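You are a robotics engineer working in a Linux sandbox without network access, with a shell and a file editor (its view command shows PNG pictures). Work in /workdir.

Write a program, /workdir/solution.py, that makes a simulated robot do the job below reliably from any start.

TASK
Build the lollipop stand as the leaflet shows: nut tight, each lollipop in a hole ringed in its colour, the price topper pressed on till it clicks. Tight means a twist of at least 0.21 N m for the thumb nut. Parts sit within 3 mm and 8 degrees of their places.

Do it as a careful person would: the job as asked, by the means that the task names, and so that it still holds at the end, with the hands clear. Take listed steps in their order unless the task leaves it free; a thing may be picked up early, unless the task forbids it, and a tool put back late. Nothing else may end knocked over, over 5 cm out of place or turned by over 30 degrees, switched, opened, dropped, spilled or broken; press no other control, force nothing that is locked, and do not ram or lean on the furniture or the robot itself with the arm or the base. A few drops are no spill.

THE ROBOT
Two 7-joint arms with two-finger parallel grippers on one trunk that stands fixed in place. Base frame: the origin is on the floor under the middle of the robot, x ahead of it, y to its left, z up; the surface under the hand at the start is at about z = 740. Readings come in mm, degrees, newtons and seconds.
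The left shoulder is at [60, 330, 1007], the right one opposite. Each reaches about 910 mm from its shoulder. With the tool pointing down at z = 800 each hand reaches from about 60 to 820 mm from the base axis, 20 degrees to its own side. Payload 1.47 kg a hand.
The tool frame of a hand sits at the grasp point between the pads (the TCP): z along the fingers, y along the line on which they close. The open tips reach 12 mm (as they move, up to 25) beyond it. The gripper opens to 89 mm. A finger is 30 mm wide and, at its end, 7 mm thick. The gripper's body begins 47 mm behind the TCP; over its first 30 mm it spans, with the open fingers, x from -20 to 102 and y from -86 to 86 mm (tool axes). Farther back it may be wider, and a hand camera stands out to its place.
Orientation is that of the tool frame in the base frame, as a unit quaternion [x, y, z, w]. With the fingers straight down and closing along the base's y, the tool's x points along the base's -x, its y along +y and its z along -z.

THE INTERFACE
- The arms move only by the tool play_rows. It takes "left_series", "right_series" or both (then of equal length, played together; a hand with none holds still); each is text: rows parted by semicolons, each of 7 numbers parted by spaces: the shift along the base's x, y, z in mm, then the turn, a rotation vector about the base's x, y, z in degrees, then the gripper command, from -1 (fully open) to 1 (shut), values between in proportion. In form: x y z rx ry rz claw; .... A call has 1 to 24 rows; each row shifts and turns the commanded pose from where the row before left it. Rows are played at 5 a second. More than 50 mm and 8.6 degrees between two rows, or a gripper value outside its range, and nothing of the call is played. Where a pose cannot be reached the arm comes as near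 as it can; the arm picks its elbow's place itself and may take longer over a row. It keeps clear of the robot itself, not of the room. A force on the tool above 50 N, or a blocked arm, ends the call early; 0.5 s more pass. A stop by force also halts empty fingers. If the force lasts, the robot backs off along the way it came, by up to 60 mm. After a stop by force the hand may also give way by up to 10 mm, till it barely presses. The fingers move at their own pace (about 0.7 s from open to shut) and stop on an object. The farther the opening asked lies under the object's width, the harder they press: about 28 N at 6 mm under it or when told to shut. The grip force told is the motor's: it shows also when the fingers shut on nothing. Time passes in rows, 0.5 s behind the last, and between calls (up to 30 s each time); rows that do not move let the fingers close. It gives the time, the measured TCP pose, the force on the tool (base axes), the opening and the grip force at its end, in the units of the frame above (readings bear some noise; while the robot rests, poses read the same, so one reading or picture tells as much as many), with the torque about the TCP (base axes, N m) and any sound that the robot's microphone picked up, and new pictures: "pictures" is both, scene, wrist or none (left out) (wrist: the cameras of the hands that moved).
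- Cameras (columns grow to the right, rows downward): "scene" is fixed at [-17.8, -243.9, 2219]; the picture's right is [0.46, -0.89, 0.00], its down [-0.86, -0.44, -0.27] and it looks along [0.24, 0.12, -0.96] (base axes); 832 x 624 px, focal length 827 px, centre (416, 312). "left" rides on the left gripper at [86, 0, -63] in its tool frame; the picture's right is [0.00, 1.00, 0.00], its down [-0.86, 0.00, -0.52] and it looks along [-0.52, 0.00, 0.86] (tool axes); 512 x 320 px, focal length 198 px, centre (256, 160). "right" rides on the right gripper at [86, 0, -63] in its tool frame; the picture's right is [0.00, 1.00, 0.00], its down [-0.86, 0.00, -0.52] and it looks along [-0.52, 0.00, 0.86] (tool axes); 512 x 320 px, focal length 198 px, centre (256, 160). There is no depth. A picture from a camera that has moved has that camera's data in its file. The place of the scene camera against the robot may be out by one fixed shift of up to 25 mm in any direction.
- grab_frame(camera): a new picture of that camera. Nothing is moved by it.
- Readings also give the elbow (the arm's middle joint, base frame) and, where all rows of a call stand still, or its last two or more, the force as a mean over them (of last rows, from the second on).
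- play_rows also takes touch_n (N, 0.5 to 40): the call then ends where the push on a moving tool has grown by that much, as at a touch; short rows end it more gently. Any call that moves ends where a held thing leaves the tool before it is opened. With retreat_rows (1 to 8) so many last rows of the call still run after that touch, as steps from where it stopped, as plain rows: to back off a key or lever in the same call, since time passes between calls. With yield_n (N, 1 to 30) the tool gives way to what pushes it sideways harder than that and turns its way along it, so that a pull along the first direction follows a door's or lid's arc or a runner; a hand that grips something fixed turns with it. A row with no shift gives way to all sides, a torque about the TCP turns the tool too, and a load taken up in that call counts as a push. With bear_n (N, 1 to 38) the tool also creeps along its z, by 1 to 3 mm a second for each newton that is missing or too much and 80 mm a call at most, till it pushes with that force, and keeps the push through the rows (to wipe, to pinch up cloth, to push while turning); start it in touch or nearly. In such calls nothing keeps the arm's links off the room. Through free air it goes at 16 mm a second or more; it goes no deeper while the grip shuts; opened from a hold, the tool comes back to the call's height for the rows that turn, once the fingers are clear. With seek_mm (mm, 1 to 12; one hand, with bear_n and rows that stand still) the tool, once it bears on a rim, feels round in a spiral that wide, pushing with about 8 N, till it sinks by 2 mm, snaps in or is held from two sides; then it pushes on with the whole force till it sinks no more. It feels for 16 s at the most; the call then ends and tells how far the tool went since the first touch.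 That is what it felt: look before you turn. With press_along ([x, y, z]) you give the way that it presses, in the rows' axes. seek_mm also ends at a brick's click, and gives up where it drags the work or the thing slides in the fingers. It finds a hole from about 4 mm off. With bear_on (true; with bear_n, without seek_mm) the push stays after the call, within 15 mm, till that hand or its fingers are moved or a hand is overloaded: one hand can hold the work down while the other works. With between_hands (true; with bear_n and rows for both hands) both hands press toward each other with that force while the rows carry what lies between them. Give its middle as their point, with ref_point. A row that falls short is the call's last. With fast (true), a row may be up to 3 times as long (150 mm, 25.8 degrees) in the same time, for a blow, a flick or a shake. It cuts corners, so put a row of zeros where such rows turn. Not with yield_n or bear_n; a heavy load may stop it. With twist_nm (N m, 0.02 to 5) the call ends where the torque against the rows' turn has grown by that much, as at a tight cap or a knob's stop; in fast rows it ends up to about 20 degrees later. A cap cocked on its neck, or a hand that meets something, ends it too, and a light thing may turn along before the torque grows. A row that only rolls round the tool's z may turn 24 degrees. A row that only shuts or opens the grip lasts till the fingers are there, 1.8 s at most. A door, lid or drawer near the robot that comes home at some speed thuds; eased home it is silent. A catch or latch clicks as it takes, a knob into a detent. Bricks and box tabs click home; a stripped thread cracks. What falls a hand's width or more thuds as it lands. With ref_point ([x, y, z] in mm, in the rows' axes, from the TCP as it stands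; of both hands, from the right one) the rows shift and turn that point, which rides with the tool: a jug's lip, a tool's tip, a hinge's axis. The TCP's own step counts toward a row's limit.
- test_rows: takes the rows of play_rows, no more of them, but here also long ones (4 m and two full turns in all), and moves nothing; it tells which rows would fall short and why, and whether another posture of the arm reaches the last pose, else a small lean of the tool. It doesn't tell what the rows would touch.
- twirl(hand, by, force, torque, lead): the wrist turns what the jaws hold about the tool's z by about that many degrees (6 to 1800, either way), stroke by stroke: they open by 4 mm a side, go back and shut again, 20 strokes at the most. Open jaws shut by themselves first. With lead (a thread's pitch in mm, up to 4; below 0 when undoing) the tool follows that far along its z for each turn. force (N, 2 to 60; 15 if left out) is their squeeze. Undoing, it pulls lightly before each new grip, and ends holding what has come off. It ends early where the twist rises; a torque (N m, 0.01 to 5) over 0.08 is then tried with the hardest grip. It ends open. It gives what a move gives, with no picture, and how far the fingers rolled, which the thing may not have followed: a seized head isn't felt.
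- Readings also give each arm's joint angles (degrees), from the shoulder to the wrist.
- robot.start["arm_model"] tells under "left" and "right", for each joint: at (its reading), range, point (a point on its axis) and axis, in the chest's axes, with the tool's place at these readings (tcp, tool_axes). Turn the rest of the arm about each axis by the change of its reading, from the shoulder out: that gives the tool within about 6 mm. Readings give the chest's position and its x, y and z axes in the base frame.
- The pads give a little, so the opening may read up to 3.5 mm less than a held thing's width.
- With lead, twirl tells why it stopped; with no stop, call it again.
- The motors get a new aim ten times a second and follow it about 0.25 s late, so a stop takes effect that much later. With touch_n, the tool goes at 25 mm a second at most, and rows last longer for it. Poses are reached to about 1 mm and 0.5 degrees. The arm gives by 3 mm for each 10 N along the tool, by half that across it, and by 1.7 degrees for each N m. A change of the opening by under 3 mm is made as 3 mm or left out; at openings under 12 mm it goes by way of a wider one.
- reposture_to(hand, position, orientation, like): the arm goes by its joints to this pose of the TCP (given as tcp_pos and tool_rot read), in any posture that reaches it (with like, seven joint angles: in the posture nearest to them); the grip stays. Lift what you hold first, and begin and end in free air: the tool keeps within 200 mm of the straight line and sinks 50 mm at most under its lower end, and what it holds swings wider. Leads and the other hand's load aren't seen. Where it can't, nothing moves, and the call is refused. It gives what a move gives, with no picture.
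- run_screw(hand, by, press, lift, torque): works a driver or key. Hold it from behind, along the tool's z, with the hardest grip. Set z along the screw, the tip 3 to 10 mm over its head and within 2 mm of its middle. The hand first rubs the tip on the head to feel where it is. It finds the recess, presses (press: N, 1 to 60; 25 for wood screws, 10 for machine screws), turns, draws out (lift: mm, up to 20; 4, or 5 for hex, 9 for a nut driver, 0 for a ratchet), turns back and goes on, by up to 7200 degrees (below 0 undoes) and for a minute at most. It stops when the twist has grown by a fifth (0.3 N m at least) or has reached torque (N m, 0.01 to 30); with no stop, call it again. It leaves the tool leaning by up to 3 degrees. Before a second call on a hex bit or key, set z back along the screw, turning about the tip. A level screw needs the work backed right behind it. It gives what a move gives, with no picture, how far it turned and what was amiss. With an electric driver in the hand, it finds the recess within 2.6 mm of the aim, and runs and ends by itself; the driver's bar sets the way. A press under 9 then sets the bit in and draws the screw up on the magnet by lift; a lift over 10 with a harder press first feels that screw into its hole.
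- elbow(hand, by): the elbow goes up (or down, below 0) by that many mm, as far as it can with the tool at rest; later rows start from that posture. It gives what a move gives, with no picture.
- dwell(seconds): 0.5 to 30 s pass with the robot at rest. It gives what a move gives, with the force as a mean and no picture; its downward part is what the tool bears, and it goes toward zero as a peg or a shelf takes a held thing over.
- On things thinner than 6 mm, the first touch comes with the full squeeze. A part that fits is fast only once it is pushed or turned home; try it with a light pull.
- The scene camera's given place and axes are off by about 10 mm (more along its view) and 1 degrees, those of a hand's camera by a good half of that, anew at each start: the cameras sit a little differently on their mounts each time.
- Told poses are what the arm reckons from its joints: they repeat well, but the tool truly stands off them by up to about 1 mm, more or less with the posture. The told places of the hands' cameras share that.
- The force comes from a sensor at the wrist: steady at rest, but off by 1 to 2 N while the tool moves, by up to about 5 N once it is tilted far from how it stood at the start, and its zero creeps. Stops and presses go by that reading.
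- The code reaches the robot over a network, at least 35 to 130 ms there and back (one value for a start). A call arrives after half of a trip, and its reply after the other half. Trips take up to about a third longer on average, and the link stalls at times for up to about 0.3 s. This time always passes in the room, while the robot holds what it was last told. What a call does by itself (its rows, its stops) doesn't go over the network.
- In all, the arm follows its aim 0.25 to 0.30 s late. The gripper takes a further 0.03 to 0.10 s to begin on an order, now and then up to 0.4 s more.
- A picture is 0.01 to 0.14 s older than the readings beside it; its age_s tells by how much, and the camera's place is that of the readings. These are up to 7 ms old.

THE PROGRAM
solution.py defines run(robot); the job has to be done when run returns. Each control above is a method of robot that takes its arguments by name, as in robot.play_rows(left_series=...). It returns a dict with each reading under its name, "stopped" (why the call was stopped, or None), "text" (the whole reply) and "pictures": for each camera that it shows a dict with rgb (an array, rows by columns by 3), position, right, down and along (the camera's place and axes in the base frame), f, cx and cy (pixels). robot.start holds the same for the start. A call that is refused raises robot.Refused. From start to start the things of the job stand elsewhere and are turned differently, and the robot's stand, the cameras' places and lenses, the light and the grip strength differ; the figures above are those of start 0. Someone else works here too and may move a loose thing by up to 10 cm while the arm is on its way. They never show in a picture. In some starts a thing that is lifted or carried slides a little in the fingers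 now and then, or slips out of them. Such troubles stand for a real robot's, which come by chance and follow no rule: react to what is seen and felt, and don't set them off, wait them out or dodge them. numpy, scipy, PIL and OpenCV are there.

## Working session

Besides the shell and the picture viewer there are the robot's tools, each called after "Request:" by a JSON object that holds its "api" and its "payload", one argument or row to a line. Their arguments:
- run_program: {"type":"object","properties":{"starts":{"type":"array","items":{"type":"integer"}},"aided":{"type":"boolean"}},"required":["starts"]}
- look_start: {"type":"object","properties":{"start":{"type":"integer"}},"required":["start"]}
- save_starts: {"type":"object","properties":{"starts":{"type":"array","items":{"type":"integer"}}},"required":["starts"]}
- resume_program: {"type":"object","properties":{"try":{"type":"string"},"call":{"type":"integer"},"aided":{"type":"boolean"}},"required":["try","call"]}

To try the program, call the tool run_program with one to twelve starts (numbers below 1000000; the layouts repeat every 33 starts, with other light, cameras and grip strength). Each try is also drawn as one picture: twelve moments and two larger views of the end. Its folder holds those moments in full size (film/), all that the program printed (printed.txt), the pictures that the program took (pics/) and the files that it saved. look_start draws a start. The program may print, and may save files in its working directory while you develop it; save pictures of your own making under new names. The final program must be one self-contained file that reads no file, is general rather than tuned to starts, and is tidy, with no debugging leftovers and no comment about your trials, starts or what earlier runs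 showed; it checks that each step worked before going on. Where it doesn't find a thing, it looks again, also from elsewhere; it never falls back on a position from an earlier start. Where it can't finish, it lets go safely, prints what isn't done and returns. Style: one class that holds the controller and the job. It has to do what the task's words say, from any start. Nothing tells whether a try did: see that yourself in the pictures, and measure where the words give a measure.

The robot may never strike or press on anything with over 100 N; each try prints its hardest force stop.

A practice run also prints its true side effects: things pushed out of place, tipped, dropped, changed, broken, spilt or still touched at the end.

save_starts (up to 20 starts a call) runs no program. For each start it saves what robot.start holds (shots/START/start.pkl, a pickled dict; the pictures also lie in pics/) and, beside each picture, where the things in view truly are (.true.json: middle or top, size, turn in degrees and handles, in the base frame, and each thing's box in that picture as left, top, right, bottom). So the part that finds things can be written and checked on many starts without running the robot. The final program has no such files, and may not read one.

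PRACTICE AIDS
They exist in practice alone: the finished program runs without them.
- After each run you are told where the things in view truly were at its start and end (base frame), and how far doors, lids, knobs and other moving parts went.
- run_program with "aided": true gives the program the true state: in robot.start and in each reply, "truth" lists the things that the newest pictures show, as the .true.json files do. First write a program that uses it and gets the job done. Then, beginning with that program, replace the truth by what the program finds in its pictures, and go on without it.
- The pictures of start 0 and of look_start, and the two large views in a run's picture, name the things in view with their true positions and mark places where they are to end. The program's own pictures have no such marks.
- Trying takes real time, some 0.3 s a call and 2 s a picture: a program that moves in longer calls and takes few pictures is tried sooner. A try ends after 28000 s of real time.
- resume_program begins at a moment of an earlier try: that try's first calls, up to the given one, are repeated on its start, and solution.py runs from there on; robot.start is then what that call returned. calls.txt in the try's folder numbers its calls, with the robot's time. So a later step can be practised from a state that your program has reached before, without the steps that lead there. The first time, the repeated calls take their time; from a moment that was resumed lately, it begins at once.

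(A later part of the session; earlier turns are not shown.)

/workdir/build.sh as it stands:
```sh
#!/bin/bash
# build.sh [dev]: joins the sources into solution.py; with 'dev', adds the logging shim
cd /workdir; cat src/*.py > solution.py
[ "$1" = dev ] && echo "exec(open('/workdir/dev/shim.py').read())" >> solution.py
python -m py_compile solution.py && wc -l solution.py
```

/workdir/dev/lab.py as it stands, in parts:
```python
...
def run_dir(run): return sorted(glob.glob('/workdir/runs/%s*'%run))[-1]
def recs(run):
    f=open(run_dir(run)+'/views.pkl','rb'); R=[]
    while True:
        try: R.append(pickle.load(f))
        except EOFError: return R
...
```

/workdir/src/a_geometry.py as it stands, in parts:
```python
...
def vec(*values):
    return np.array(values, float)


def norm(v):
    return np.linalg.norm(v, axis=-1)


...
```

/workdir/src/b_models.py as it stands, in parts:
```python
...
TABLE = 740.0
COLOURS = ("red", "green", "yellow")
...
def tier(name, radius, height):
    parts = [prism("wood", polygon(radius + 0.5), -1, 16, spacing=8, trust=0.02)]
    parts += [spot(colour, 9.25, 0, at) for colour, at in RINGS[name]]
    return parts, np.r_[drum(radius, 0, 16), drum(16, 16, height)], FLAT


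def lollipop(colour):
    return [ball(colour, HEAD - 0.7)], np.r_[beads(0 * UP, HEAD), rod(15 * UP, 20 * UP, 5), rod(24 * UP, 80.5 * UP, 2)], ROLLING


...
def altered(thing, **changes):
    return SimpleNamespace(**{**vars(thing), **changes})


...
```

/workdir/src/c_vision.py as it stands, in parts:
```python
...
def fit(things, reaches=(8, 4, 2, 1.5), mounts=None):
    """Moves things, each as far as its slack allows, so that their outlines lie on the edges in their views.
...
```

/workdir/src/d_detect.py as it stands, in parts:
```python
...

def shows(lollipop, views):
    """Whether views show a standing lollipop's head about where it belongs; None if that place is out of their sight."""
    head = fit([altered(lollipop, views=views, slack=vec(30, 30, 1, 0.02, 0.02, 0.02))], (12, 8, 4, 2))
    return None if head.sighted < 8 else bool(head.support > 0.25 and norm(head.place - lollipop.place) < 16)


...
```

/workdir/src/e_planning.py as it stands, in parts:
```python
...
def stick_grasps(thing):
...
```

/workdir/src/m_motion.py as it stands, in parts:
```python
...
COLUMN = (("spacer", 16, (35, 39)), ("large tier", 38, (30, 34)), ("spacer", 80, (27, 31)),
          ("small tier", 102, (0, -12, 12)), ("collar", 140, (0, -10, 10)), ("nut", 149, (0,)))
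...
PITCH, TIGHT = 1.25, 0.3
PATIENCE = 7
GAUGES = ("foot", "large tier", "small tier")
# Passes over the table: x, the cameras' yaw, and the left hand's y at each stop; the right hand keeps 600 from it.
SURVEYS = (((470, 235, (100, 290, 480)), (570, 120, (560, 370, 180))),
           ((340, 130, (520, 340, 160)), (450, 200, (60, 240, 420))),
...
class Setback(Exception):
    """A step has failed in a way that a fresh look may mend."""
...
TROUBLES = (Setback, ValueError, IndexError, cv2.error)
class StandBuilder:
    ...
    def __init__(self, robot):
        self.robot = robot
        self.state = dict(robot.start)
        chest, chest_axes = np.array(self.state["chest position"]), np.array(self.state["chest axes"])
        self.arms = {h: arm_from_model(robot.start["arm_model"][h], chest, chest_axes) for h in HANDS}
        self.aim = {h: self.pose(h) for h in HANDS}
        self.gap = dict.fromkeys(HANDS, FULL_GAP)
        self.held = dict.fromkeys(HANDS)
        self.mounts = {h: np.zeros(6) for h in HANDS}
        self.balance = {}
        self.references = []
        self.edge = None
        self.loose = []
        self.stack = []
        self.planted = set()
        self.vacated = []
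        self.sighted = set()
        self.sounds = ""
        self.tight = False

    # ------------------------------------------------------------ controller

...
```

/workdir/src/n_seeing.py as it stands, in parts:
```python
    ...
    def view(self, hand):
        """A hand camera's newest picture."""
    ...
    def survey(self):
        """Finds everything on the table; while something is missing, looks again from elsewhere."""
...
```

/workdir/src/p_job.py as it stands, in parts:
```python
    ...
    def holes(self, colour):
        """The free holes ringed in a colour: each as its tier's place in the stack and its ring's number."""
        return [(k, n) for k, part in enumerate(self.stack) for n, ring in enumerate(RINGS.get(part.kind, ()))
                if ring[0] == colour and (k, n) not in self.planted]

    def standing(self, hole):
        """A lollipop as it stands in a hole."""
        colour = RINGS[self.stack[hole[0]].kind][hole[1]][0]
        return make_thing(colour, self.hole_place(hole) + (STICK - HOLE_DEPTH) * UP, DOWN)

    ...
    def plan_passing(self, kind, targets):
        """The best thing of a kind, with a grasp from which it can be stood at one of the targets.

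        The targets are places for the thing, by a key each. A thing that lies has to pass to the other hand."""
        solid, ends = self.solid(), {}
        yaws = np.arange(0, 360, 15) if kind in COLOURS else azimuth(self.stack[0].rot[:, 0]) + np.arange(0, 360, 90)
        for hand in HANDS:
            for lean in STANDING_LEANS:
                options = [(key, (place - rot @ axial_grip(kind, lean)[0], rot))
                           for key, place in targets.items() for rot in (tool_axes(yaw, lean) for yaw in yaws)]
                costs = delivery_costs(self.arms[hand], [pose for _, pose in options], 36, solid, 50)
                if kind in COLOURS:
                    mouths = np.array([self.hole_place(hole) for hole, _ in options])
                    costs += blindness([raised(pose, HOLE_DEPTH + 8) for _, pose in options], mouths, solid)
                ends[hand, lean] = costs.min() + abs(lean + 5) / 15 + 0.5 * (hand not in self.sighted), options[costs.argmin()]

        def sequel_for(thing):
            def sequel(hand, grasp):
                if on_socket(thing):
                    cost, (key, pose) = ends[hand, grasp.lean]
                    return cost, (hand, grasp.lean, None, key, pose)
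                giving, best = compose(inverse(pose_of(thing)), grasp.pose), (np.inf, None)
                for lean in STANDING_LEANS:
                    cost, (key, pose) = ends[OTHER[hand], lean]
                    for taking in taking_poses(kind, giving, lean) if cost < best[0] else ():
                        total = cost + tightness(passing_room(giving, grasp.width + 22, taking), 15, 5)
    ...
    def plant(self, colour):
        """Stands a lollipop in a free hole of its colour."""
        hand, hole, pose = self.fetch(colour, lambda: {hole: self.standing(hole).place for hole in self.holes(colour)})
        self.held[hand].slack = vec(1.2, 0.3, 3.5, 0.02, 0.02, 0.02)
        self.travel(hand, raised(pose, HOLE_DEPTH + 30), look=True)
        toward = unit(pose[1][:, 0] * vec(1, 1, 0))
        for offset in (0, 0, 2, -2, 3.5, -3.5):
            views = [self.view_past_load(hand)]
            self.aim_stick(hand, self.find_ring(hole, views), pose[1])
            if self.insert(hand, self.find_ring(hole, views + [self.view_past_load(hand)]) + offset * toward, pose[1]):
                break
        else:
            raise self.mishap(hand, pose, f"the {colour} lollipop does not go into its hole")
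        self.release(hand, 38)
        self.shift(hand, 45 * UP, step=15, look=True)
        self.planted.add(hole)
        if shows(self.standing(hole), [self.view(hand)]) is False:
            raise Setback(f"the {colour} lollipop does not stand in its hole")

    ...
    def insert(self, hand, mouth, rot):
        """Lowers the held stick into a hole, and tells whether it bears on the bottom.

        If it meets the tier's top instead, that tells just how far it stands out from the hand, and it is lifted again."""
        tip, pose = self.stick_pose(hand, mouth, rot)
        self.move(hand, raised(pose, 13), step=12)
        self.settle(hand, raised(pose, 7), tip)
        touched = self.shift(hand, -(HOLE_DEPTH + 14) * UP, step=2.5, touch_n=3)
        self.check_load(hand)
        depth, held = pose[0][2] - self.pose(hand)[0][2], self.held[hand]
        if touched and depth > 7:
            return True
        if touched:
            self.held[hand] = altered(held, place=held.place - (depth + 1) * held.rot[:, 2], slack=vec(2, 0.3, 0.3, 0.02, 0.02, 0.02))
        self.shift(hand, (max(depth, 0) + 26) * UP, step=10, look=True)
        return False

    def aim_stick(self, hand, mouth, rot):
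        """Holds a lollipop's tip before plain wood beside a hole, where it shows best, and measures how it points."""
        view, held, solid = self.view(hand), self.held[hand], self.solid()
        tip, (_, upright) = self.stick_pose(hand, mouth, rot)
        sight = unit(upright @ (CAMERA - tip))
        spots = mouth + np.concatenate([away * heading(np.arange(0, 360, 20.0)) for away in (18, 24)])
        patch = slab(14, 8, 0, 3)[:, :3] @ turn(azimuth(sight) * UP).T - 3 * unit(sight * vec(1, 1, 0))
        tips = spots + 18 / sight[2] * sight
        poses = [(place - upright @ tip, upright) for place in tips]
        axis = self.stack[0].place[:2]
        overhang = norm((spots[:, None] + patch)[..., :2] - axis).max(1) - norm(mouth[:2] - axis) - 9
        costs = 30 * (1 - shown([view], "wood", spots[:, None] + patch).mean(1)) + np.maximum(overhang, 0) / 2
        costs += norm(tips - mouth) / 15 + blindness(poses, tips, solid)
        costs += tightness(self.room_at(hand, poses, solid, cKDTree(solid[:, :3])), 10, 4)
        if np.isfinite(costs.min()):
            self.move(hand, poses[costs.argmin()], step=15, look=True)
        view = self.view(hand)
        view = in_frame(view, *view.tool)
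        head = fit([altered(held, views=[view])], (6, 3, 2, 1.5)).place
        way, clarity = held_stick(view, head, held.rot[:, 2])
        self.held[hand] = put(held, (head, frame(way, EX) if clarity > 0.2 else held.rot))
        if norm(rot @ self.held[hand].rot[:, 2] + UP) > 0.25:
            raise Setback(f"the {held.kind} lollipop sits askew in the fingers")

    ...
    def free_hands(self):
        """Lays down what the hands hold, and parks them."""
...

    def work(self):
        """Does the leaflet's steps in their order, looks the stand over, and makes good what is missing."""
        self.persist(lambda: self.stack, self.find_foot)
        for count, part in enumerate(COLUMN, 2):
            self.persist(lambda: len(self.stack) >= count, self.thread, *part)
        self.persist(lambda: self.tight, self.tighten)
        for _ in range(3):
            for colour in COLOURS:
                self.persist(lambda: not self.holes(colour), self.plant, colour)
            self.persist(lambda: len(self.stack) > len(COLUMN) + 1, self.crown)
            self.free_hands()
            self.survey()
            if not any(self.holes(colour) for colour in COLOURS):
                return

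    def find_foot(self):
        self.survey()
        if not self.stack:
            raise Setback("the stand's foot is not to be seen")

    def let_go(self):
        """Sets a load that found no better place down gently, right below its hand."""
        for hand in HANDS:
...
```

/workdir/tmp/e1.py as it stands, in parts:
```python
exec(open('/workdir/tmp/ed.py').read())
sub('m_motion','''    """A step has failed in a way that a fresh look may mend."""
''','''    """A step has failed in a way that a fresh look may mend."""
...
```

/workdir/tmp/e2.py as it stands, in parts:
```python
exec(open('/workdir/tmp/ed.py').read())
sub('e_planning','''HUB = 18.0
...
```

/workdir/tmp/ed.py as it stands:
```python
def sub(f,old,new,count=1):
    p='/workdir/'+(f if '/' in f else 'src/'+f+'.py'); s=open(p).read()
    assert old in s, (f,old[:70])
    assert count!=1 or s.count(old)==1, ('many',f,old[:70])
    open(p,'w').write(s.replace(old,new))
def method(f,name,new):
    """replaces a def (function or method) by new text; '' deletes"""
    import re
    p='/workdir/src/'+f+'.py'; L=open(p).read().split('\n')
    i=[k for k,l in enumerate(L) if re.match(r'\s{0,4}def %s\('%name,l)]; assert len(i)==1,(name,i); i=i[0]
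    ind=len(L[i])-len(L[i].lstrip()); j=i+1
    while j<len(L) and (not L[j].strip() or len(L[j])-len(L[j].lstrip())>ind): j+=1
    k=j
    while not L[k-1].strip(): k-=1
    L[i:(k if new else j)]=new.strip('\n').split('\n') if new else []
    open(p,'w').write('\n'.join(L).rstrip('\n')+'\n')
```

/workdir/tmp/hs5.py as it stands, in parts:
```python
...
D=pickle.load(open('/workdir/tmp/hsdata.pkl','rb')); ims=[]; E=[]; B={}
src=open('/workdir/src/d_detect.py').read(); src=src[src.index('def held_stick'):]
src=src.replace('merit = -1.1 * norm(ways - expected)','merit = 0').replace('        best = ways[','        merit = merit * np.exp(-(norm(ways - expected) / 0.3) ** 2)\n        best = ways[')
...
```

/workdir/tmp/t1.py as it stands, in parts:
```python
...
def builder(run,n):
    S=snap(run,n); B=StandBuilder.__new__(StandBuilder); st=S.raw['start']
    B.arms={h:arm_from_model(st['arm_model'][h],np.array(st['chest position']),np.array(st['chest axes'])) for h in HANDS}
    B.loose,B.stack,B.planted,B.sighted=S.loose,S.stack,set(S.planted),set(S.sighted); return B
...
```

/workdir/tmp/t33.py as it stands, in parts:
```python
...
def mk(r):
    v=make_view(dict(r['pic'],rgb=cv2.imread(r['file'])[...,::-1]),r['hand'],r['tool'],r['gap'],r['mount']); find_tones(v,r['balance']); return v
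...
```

View /workdir/tmp/a.png

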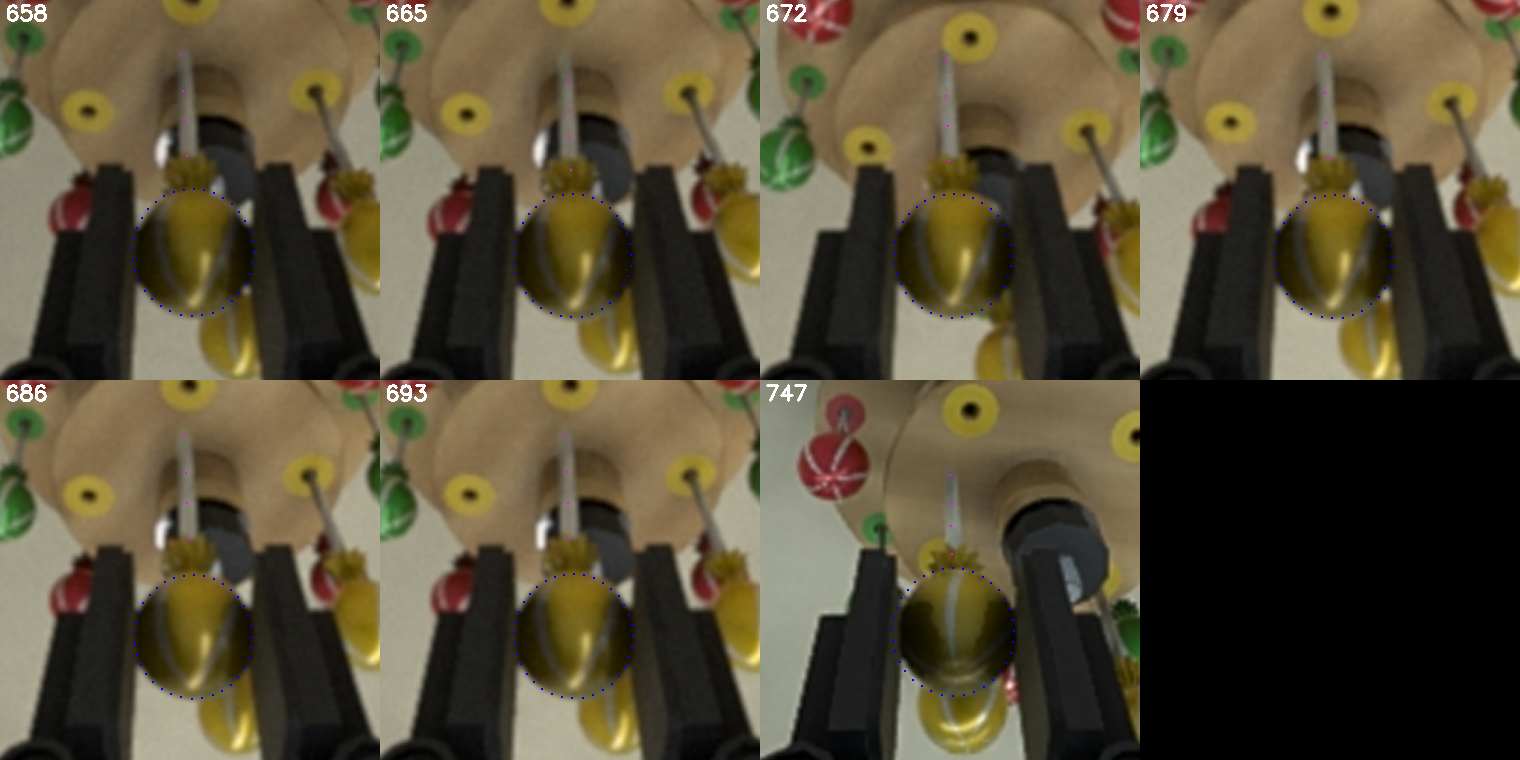

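```bash
cd /workdir && cat > tmp/t35.py <<'E'
exec(open('/workdir/tmp/t33.py').read().split('def one')[0])
def one(run):
    out=[]; R=recs(run); first={}
    for r in R: first.setdefault((r['n'],r['hand']),r)
    txt=open(run_dir(run)+'/log.txt').read()
    ns=sorted(int(f[-8:-4]) for f in glob.glob(run_dir(run)+'/snap*.pkl'))
    for m in re.finditer(r'^# survey @(\d+)',txt,re.M):
        n=int(m[1]); later=[k for k in ns if k>n]
        if not later: continue
        B=builder(run,later[0])
        if len(B.stack)<7: continue
        V=[mk(r) for (k,h),r in first.items() if n<k<=n+6]
        for hole in [*B.planted,*(h for c in COLOURS for h in B.holes(c))]:
            L=B.standing(hole); f=fit([altered(L,views=V,slack=vec(30,30,1,.02,.02,.02))],(12,8,4,2))
            out.append((run,n,L.kind,hole in B.planted,f.support,norm(f.place-L.place),f.sighted))
    return out
runs=[os.path.basename(d) for d in sorted(glob.glob('/workdir/runs/04[89]_*')+glob.glob('/workdir/runs/05[01]_*'))]
with Pool(os.cpu_count()) as p: O=sum(p.map(one,runs),[])
for pl in (True,False):
    X=np.array([o[4:] for o in O if o[3]==pl],float); X=np.c_[X,X[:,0]-X[:,1]/50]; print(pl,len(X)); print(np.percentile(X,[0,1,5,50,95,99,100],axis=0).round(2))
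for o in O:
    if o[3] and o[4]-o[5]/50<.25 or not o[3] and o[4]>.18: print(o[:4],np.round(o[4:],2))
E
time python tmp/t35.py
```

```text
True 772
[[  0.29   0.21  36.     0.18]
 [  0.44   0.74  85.     0.3 ]
 [  0.52   2.08 108.     0.38]
 [  0.72   6.21 153.     0.59]
 [  0.84   8.42 200.     0.74]
 [  0.88   8.85 216.     0.8 ]
 [  0.9    9.55 216.     0.83]]
False 272
[[  0.     0.    36.    -0.73]
 [  0.     0.    50.42  -0.48]
 [  0.     0.    72.    -0.34]
 [  0.06  10.3  114.    -0.13]
 [  0.12  19.48 175.     0.  ]
 [  0.2   31.01 186.16   0.08]
 [  0.57  40.42 203.     0.13]]
('048_start155', 630, 'yellow', True) [  0.29   3.69 127.  ]
('048_start155', 630, 'red', True) [  0.31   6.5  153.  ]
('051_start203', 394, 'red', False) [  0.54  21.49 160.  ]
('051_start203', 655, 'red', False) [  0.57  21.89 160.  ]
('051_start203', 916, 'red', False) [  0.31  19.54 203.  ]
real	0m17.150s
user	0m26.771s
sys	0m0.843s
```

```bash
cd /workdir && python - <<'E'
exec(open('/workdir/tmp/ed.py').read())
sub('d_detect','def shows(lollipop, views):','def shows(lollipop, views, least=0.25):')
sub('d_detect','head.support > 0.25 and norm(head.place - lollipop.place) < 16','head.support > least and norm(head.place - lollipop.place) < 12')
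sub('p_job','if shows(self.standing(hole), [self.view(hand)]) is False:','if shows(self.standing(hole), [self.view(hand)], 0.35) is False:')
sub('p_job','''        self.held[hand].slack = vec(1.2, 0.3, 3.5, 0.02, 0.02, 0.02)
''','''        self.held[hand].slack = HEAD_SLACK
''')
sub('p_job','''        if touched:
            self.held[hand] = altered(held, place=held.place - (depth + 1) * held.rot[:, 2], slack=vec(2, 0.3, 0.3, 0.02, 0.02, 0.02))
''','''        held.slack = FELT_SLACK if touched else HEAD_SLACK
        if touched:
            held.place = held.place - (depth + 1) * held.rot[:, 2]
''')
sub('p_job','''        head = fit([altered(held, views=[view])], (6, 3, 2, 1.5)).place
''','''        heads = [fit([altered(held, place=held.place - slid * held.rot[:, 2], views=[view])], (6, 3, 2, 1.5))
                 for slid in held.slack[2] * vec(0, -1.5, 1.5, 3, 4.5)]
        head = max(heads, key=lambda t: t.support - norm(t.place - held.place) / 70).place
''')
sub('p_job','''        """Holds a lollipop's tip before plain wood beside a hole, where it shows best, and measures how it points."""
''','''        """Holds a lollipop's tip before plain wood beside a hole, where it shows best, and measures how it points.

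        Its head may have slid back between the fingers."""
''')
sub('p_job','''                ends[hand, lean] = costs.min() + abs(lean + 5) / 15 + 0.5 * (hand not in self.sighted), options[costs.argmin()]
''','''                ends[hand, lean] = costs.min() + abs(lean + 5) / 15 + 0.5 * (hand not in self.sighted), options[costs.argmin()]
        if all(np.isinf(cost) for cost, _ in ends.values()):
            raise Setback(f"no hand has room to stand the {kind} in its place")
''')
sub('m_motion','''PATIENCE = 7
''','''PATIENCE = 7
# How far a held lollipop's head may be off its known place: as taken, and once its tip has felt the tier.
HEAD_SLACK, FELT_SLACK = vec(1.2, 0.3, 3.5, 0.02, 0.02, 0.02), vec(2, 0.3, 0.3, 0.02, 0.02, 0.02)
''')
sub('m_motion','''        self.tight = False
''','''        self.tight = False
        self.reviewed = False
''')
method('p_job','persist','''    def review(self):
        """Frees the hands and takes a fresh look at everything."""
        self.free_hands()
        self.survey()
        self.reviewed = True

    def persist(self, done, step, *arguments):
        """Works at a step till it is done, with a review after each setback."""
        setbacks, troubled = 0, False
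        while troubled or not done():
            try:
                if troubled:
                    self.review()
                    troubled = False
                else:
                    self.reviewed = False
                    step(*arguments)
                    setbacks, self.vacated = 0, []
            except TROUBLES as trouble:
                print(f"Setback: {trouble}.")
                setbacks, troubled = setbacks + 1, True
                if setbacks > PATIENCE:
                    raise
''')
method('p_job','work','''    def work(self):
        """Does the leaflet's steps in their order, and looks the stand over after each tier's lollipops and at the end."""
        self.persist(lambda: self.stack, self.find_foot)
        for count, part in enumerate(COLUMN, 2):
            self.persist(lambda: len(self.stack) >= count, self.thread, *part)
        self.persist(lambda: self.tight, self.tighten)
        self.fill(("red", "green"))
        self.fill(COLOURS)
        self.persist(lambda: len(self.stack) > len(COLUMN) + 1, self.crown)
        self.fill(COLOURS)

    def fill(self, colours):
        """Stands lollipops of some colours, in this order, till a review shows one in each of their holes."""
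        def wanted():
            return [colour for colour in colours if self.holes(colour)]
        for _ in range(4):
            self.persist(lambda: not wanted(), lambda: self.plant(wanted()[0]))
            self.persist(lambda: self.reviewed, self.review)
            if not wanted():
                return
        raise Setback("the lollipops do not stay in their holes")
''')
E
grep -n "^COLOURS" src/*.py; grep -n "def altered" -A4 src/*.py; ./build.sh && python tmp/lint.py; sed -n '/def insert/,/def stick_pose/p' src/p_job.py
```

```text
src/b_models.py:93:COLOURS = ("red", "green", "yellow")
src/b_models.py:157:def altered(thing, **changes):
src/b_models.py-158-    return SimpleNamespace(**{**vars(thing), **changes})
src/b_models.py-159-
src/b_models.py-160-
src/b_models.py-161-def tipped(thing):
2301 solution.py
unused method __init__
undefined set()
undefined self set()
max len 135 7
red 7; yellow 8; green 3; wood 11; table 3; ground 3; pale 7; black 4; dark 4; stick 2; white 2;     def insert(self, hand, mouth, rot):
        """Lowers the held stick into a hole, and tells whether it bears on the bottom.

        If it meets the tier's top instead, that tells just how far it stands out from the hand, and it is lifted again."""
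        tip, pose = self.stick_pose(hand, mouth, rot)
        self.move(hand, raised(pose, 13), step=12)
        self.settle(hand, raised(pose, 7), tip)
        touched = self.shift(hand, -(HOLE_DEPTH + 14) * UP, step=2.5, touch_n=3)
        self.check_load(hand)
        depth, held = pose[0][2] - self.pose(hand)[0][2], self.held[hand]
        if touched and depth > 7:
            return True
        held.slack = FELT_SLACK if touched else HEAD_SLACK
        if touched:
            held.place = held.place - (depth + 1) * held.rot[:, 2]
        self.shift(hand, (max(depth, 0) + 26) * UP, step=10, look=True)
        return False

    def aim_stick(self, hand, mouth, rot):
        """Holds a lollipop's tip before plain wood beside a hole, where it shows best, and measures how it points.

        Its head may have slid back between the fingers."""
        view, held, solid = self.view(hand), self.held[hand], self.solid()
        tip, (_, upright) = self.stick_pose(hand, mouth, rot)
        sight = unit(upright @ (CAMERA - tip))
        spots = mouth + np.concatenate([away * heading(np.arange(0, 360, 20.0)) for away in (18, 24)])
        patch = slab(14, 8, 0, 3)[:, :3] @ turn(azimuth(sight) * UP).T - 3 * unit(sight * vec(1, 1, 0))
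        tips = spots + 18 / sight[2] * sight
        poses = [(place - upright @ tip, upright) for place in tips]
        axis = self.stack[0].place[:2]
        overhang = norm((spots[:, None] + patch)[..., :2] - axis).max(1) - norm(mouth[:2] - axis) - 9
        costs = 30 * (1 - shown([view], "wood", spots[:, None] + patch).mean(1)) + np.maximum(overhang, 0) / 2
        costs += norm(tips - mouth) / 15 + blindness(poses, tips, solid)
        costs += tightness(self.room_at(hand, poses, solid, cKDTree(solid[:, :3])), 10, 4)
        if np.isfinite(costs.min()):
            self.move(hand, poses[costs.argmin()], step=15, look=True)
        view = self.view(hand)
        view = in_frame(view, *view.tool)
        heads = [fit([altered(held, place=held.place - slid * held.rot[:, 2], views=[view])], (6, 3, 2, 1.5))
                 for slid in held.slack[2] * vec(0, -1.5, 1.5, 3, 4.5)]
        head = max(heads, key=lambda t: t.support - norm(t.place - held.place) / 70).place
        way, clarity = held_stick(view, head, held.rot[:, 2])
        self.held[hand] = put(held, (head, frame(way, EX) if clarity > 0.2 else held.rot))
        if norm(rot @ self.held[hand].rot[:, 2] + UP) > 0.25:
            raise Setback(f"the {held.kind} lollipop sits askew in the fingers")

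    def stick_pose(self, hand, target, rot):
```

```bash
cd /workdir && python - <<'E'
exec(open('/workdir/tmp/ed.py').read())
sub('p_job','''            raise Setback(f"no hand has room to stand the {kind} in its place")
''','''            fallen = [t for t in self.loose if t.kind in COLOURS and t.place[2] > TABLE + 40]
            if not fallen:
                raise Setback(f"no hand has room to stand the {kind} in its place")
            return None, min(fallen, key=lambda t: norm(t.place - self.stack[0].place))
''')
sub('p_job','''        The targets are places for the thing, by a key each. A thing that lies has to pass to the other hand."""''','''        The targets are places for the thing, by a key each. A thing that lies has to pass to the other hand.
        With no grasp, the thing given is one that has to be moved first."""''')
E
./build.sh && python tmp/lint.py | head -4; ./build.sh dev; cat dev/resume.txt; echo "051_start203 373" > dev/resume.txt; ls runs/051_start203/snap03*
```

```text
2305 solution.py
unused method __init__
undefined set()
undefined self set()
max len 135 7
2306 solution.py
032_start75 296 225 green 1 16
runs/051_start203/snap0314.pkl
runs/051_start203/snap0318.pkl
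runs/051_start203/snap0324.pkl
runs/051_start203/snap0373.pkl
runs/051_start203/snap0388.pkl
runs/051_start203/snap0394.pkl
```

Request:
{"api": "resume_program", "payload": {
  "try": "051_start203",
  "call": 373
}}

```text
start 203: the program ran to its end; ended at 1868 s after 653 calls; force stops 0; side effects: none; picture: runs/052_start203/film.png
truly, at the start (base frame, mm): stand foot middle [531.0, 128.0, 828.0], turned -179.0 degrees; large tier middle [475.0, 319.0, 761.0], turned -85.0 degrees; small tier middle [297.0, 431.0, 759.0], turned -96.0 degrees; spacer middle [677.0, 431.0, 751.0], turned -90.0 degrees; spacer middle [612.0, 259.0, 751.0], turned -24.0 degrees; collar middle [315.0, 310.0, 744.0], turned -60.0 degrees; red lollipop middle [296.0, -167.0, 748.0], turned 34.0 degrees; red lollipop middle [405.0, 52.0, 748.0], turned -16.0 degrees; red lollipop middle [652.0, -369.0, 748.0], turned -168.0 degrees; green lollipop middle [486.0, -376.0, 748.0], turned 90.0 degrees; green lollipop middle [702.0, -145.0, 748.0], turned -65.0 degrees; green lollipop middle [244.0, -271.0, 748.0], turned -23.0 degrees; green lollipop middle [594.0, -389.0, 759.0], turned 8.0 degrees; yellow lollipop middle [613.0, -152.0, 748.0], turned 9.0 degrees; yellow lollipop middle [383.0, -191.0, 748.0], turned 55.0 degrees; yellow lollipop middle [539.0, -404.0, 748.0], turned 109.0 degrees
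truly, at the end (base frame, mm): large tier middle [531.0, 128.0, 799.0], turned -89.0 degrees; small tier middle [531.0, 128.0, 861.0], turned -89.0 degrees; collar middle [531.0, 128.0, 884.0], turned -60.0 degrees; red lollipop middle [452.0, 126.0, 829.0], turned -51.0 degrees; red lollipop middle [531.0, 51.0, 829.0], turned 1.0 degrees; red lollipop middle [529.0, 211.0, 829.0], turned 164.0 degrees; red lollipop middle [607.0, 128.0, 829.0], turned 90.0 degrees; green lollipop middle [584.0, 183.0, 829.0], turned 133.0 degrees; green lollipop middle [587.0, 73.0, 829.0], turned 46.0 degrees; green lollipop middle [478.0, 73.0, 829.0], turned -45.0 degrees; green lollipop middle [476.0, 182.0, 829.0], turned -103.0 degrees; yellow lollipop middle [558.0, 158.0, 893.0], turned 95.0 degrees; yellow lollipop middle [499.0, 155.0, 893.0], turned 120.0 degrees; yellow lollipop middle [561.0, 95.0, 893.0], turned -83.0 degrees; yellow lollipop middle [500.0, 99.0, 893.0], turned 43.0 degrees; thumb nut middle [531.0, 128.0, 896.0], turned 136.0 degrees
[387 pick] Setback: the green has slipped out of the right hand.
[464 pick] Setback: the fingers did not close on the red.
[682 pick] Setback: the green has slipped out of the right hand.
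The stand is built.
calls 1026 t 1867.8 cpu 100 stack 8 planted 12 tight True
```

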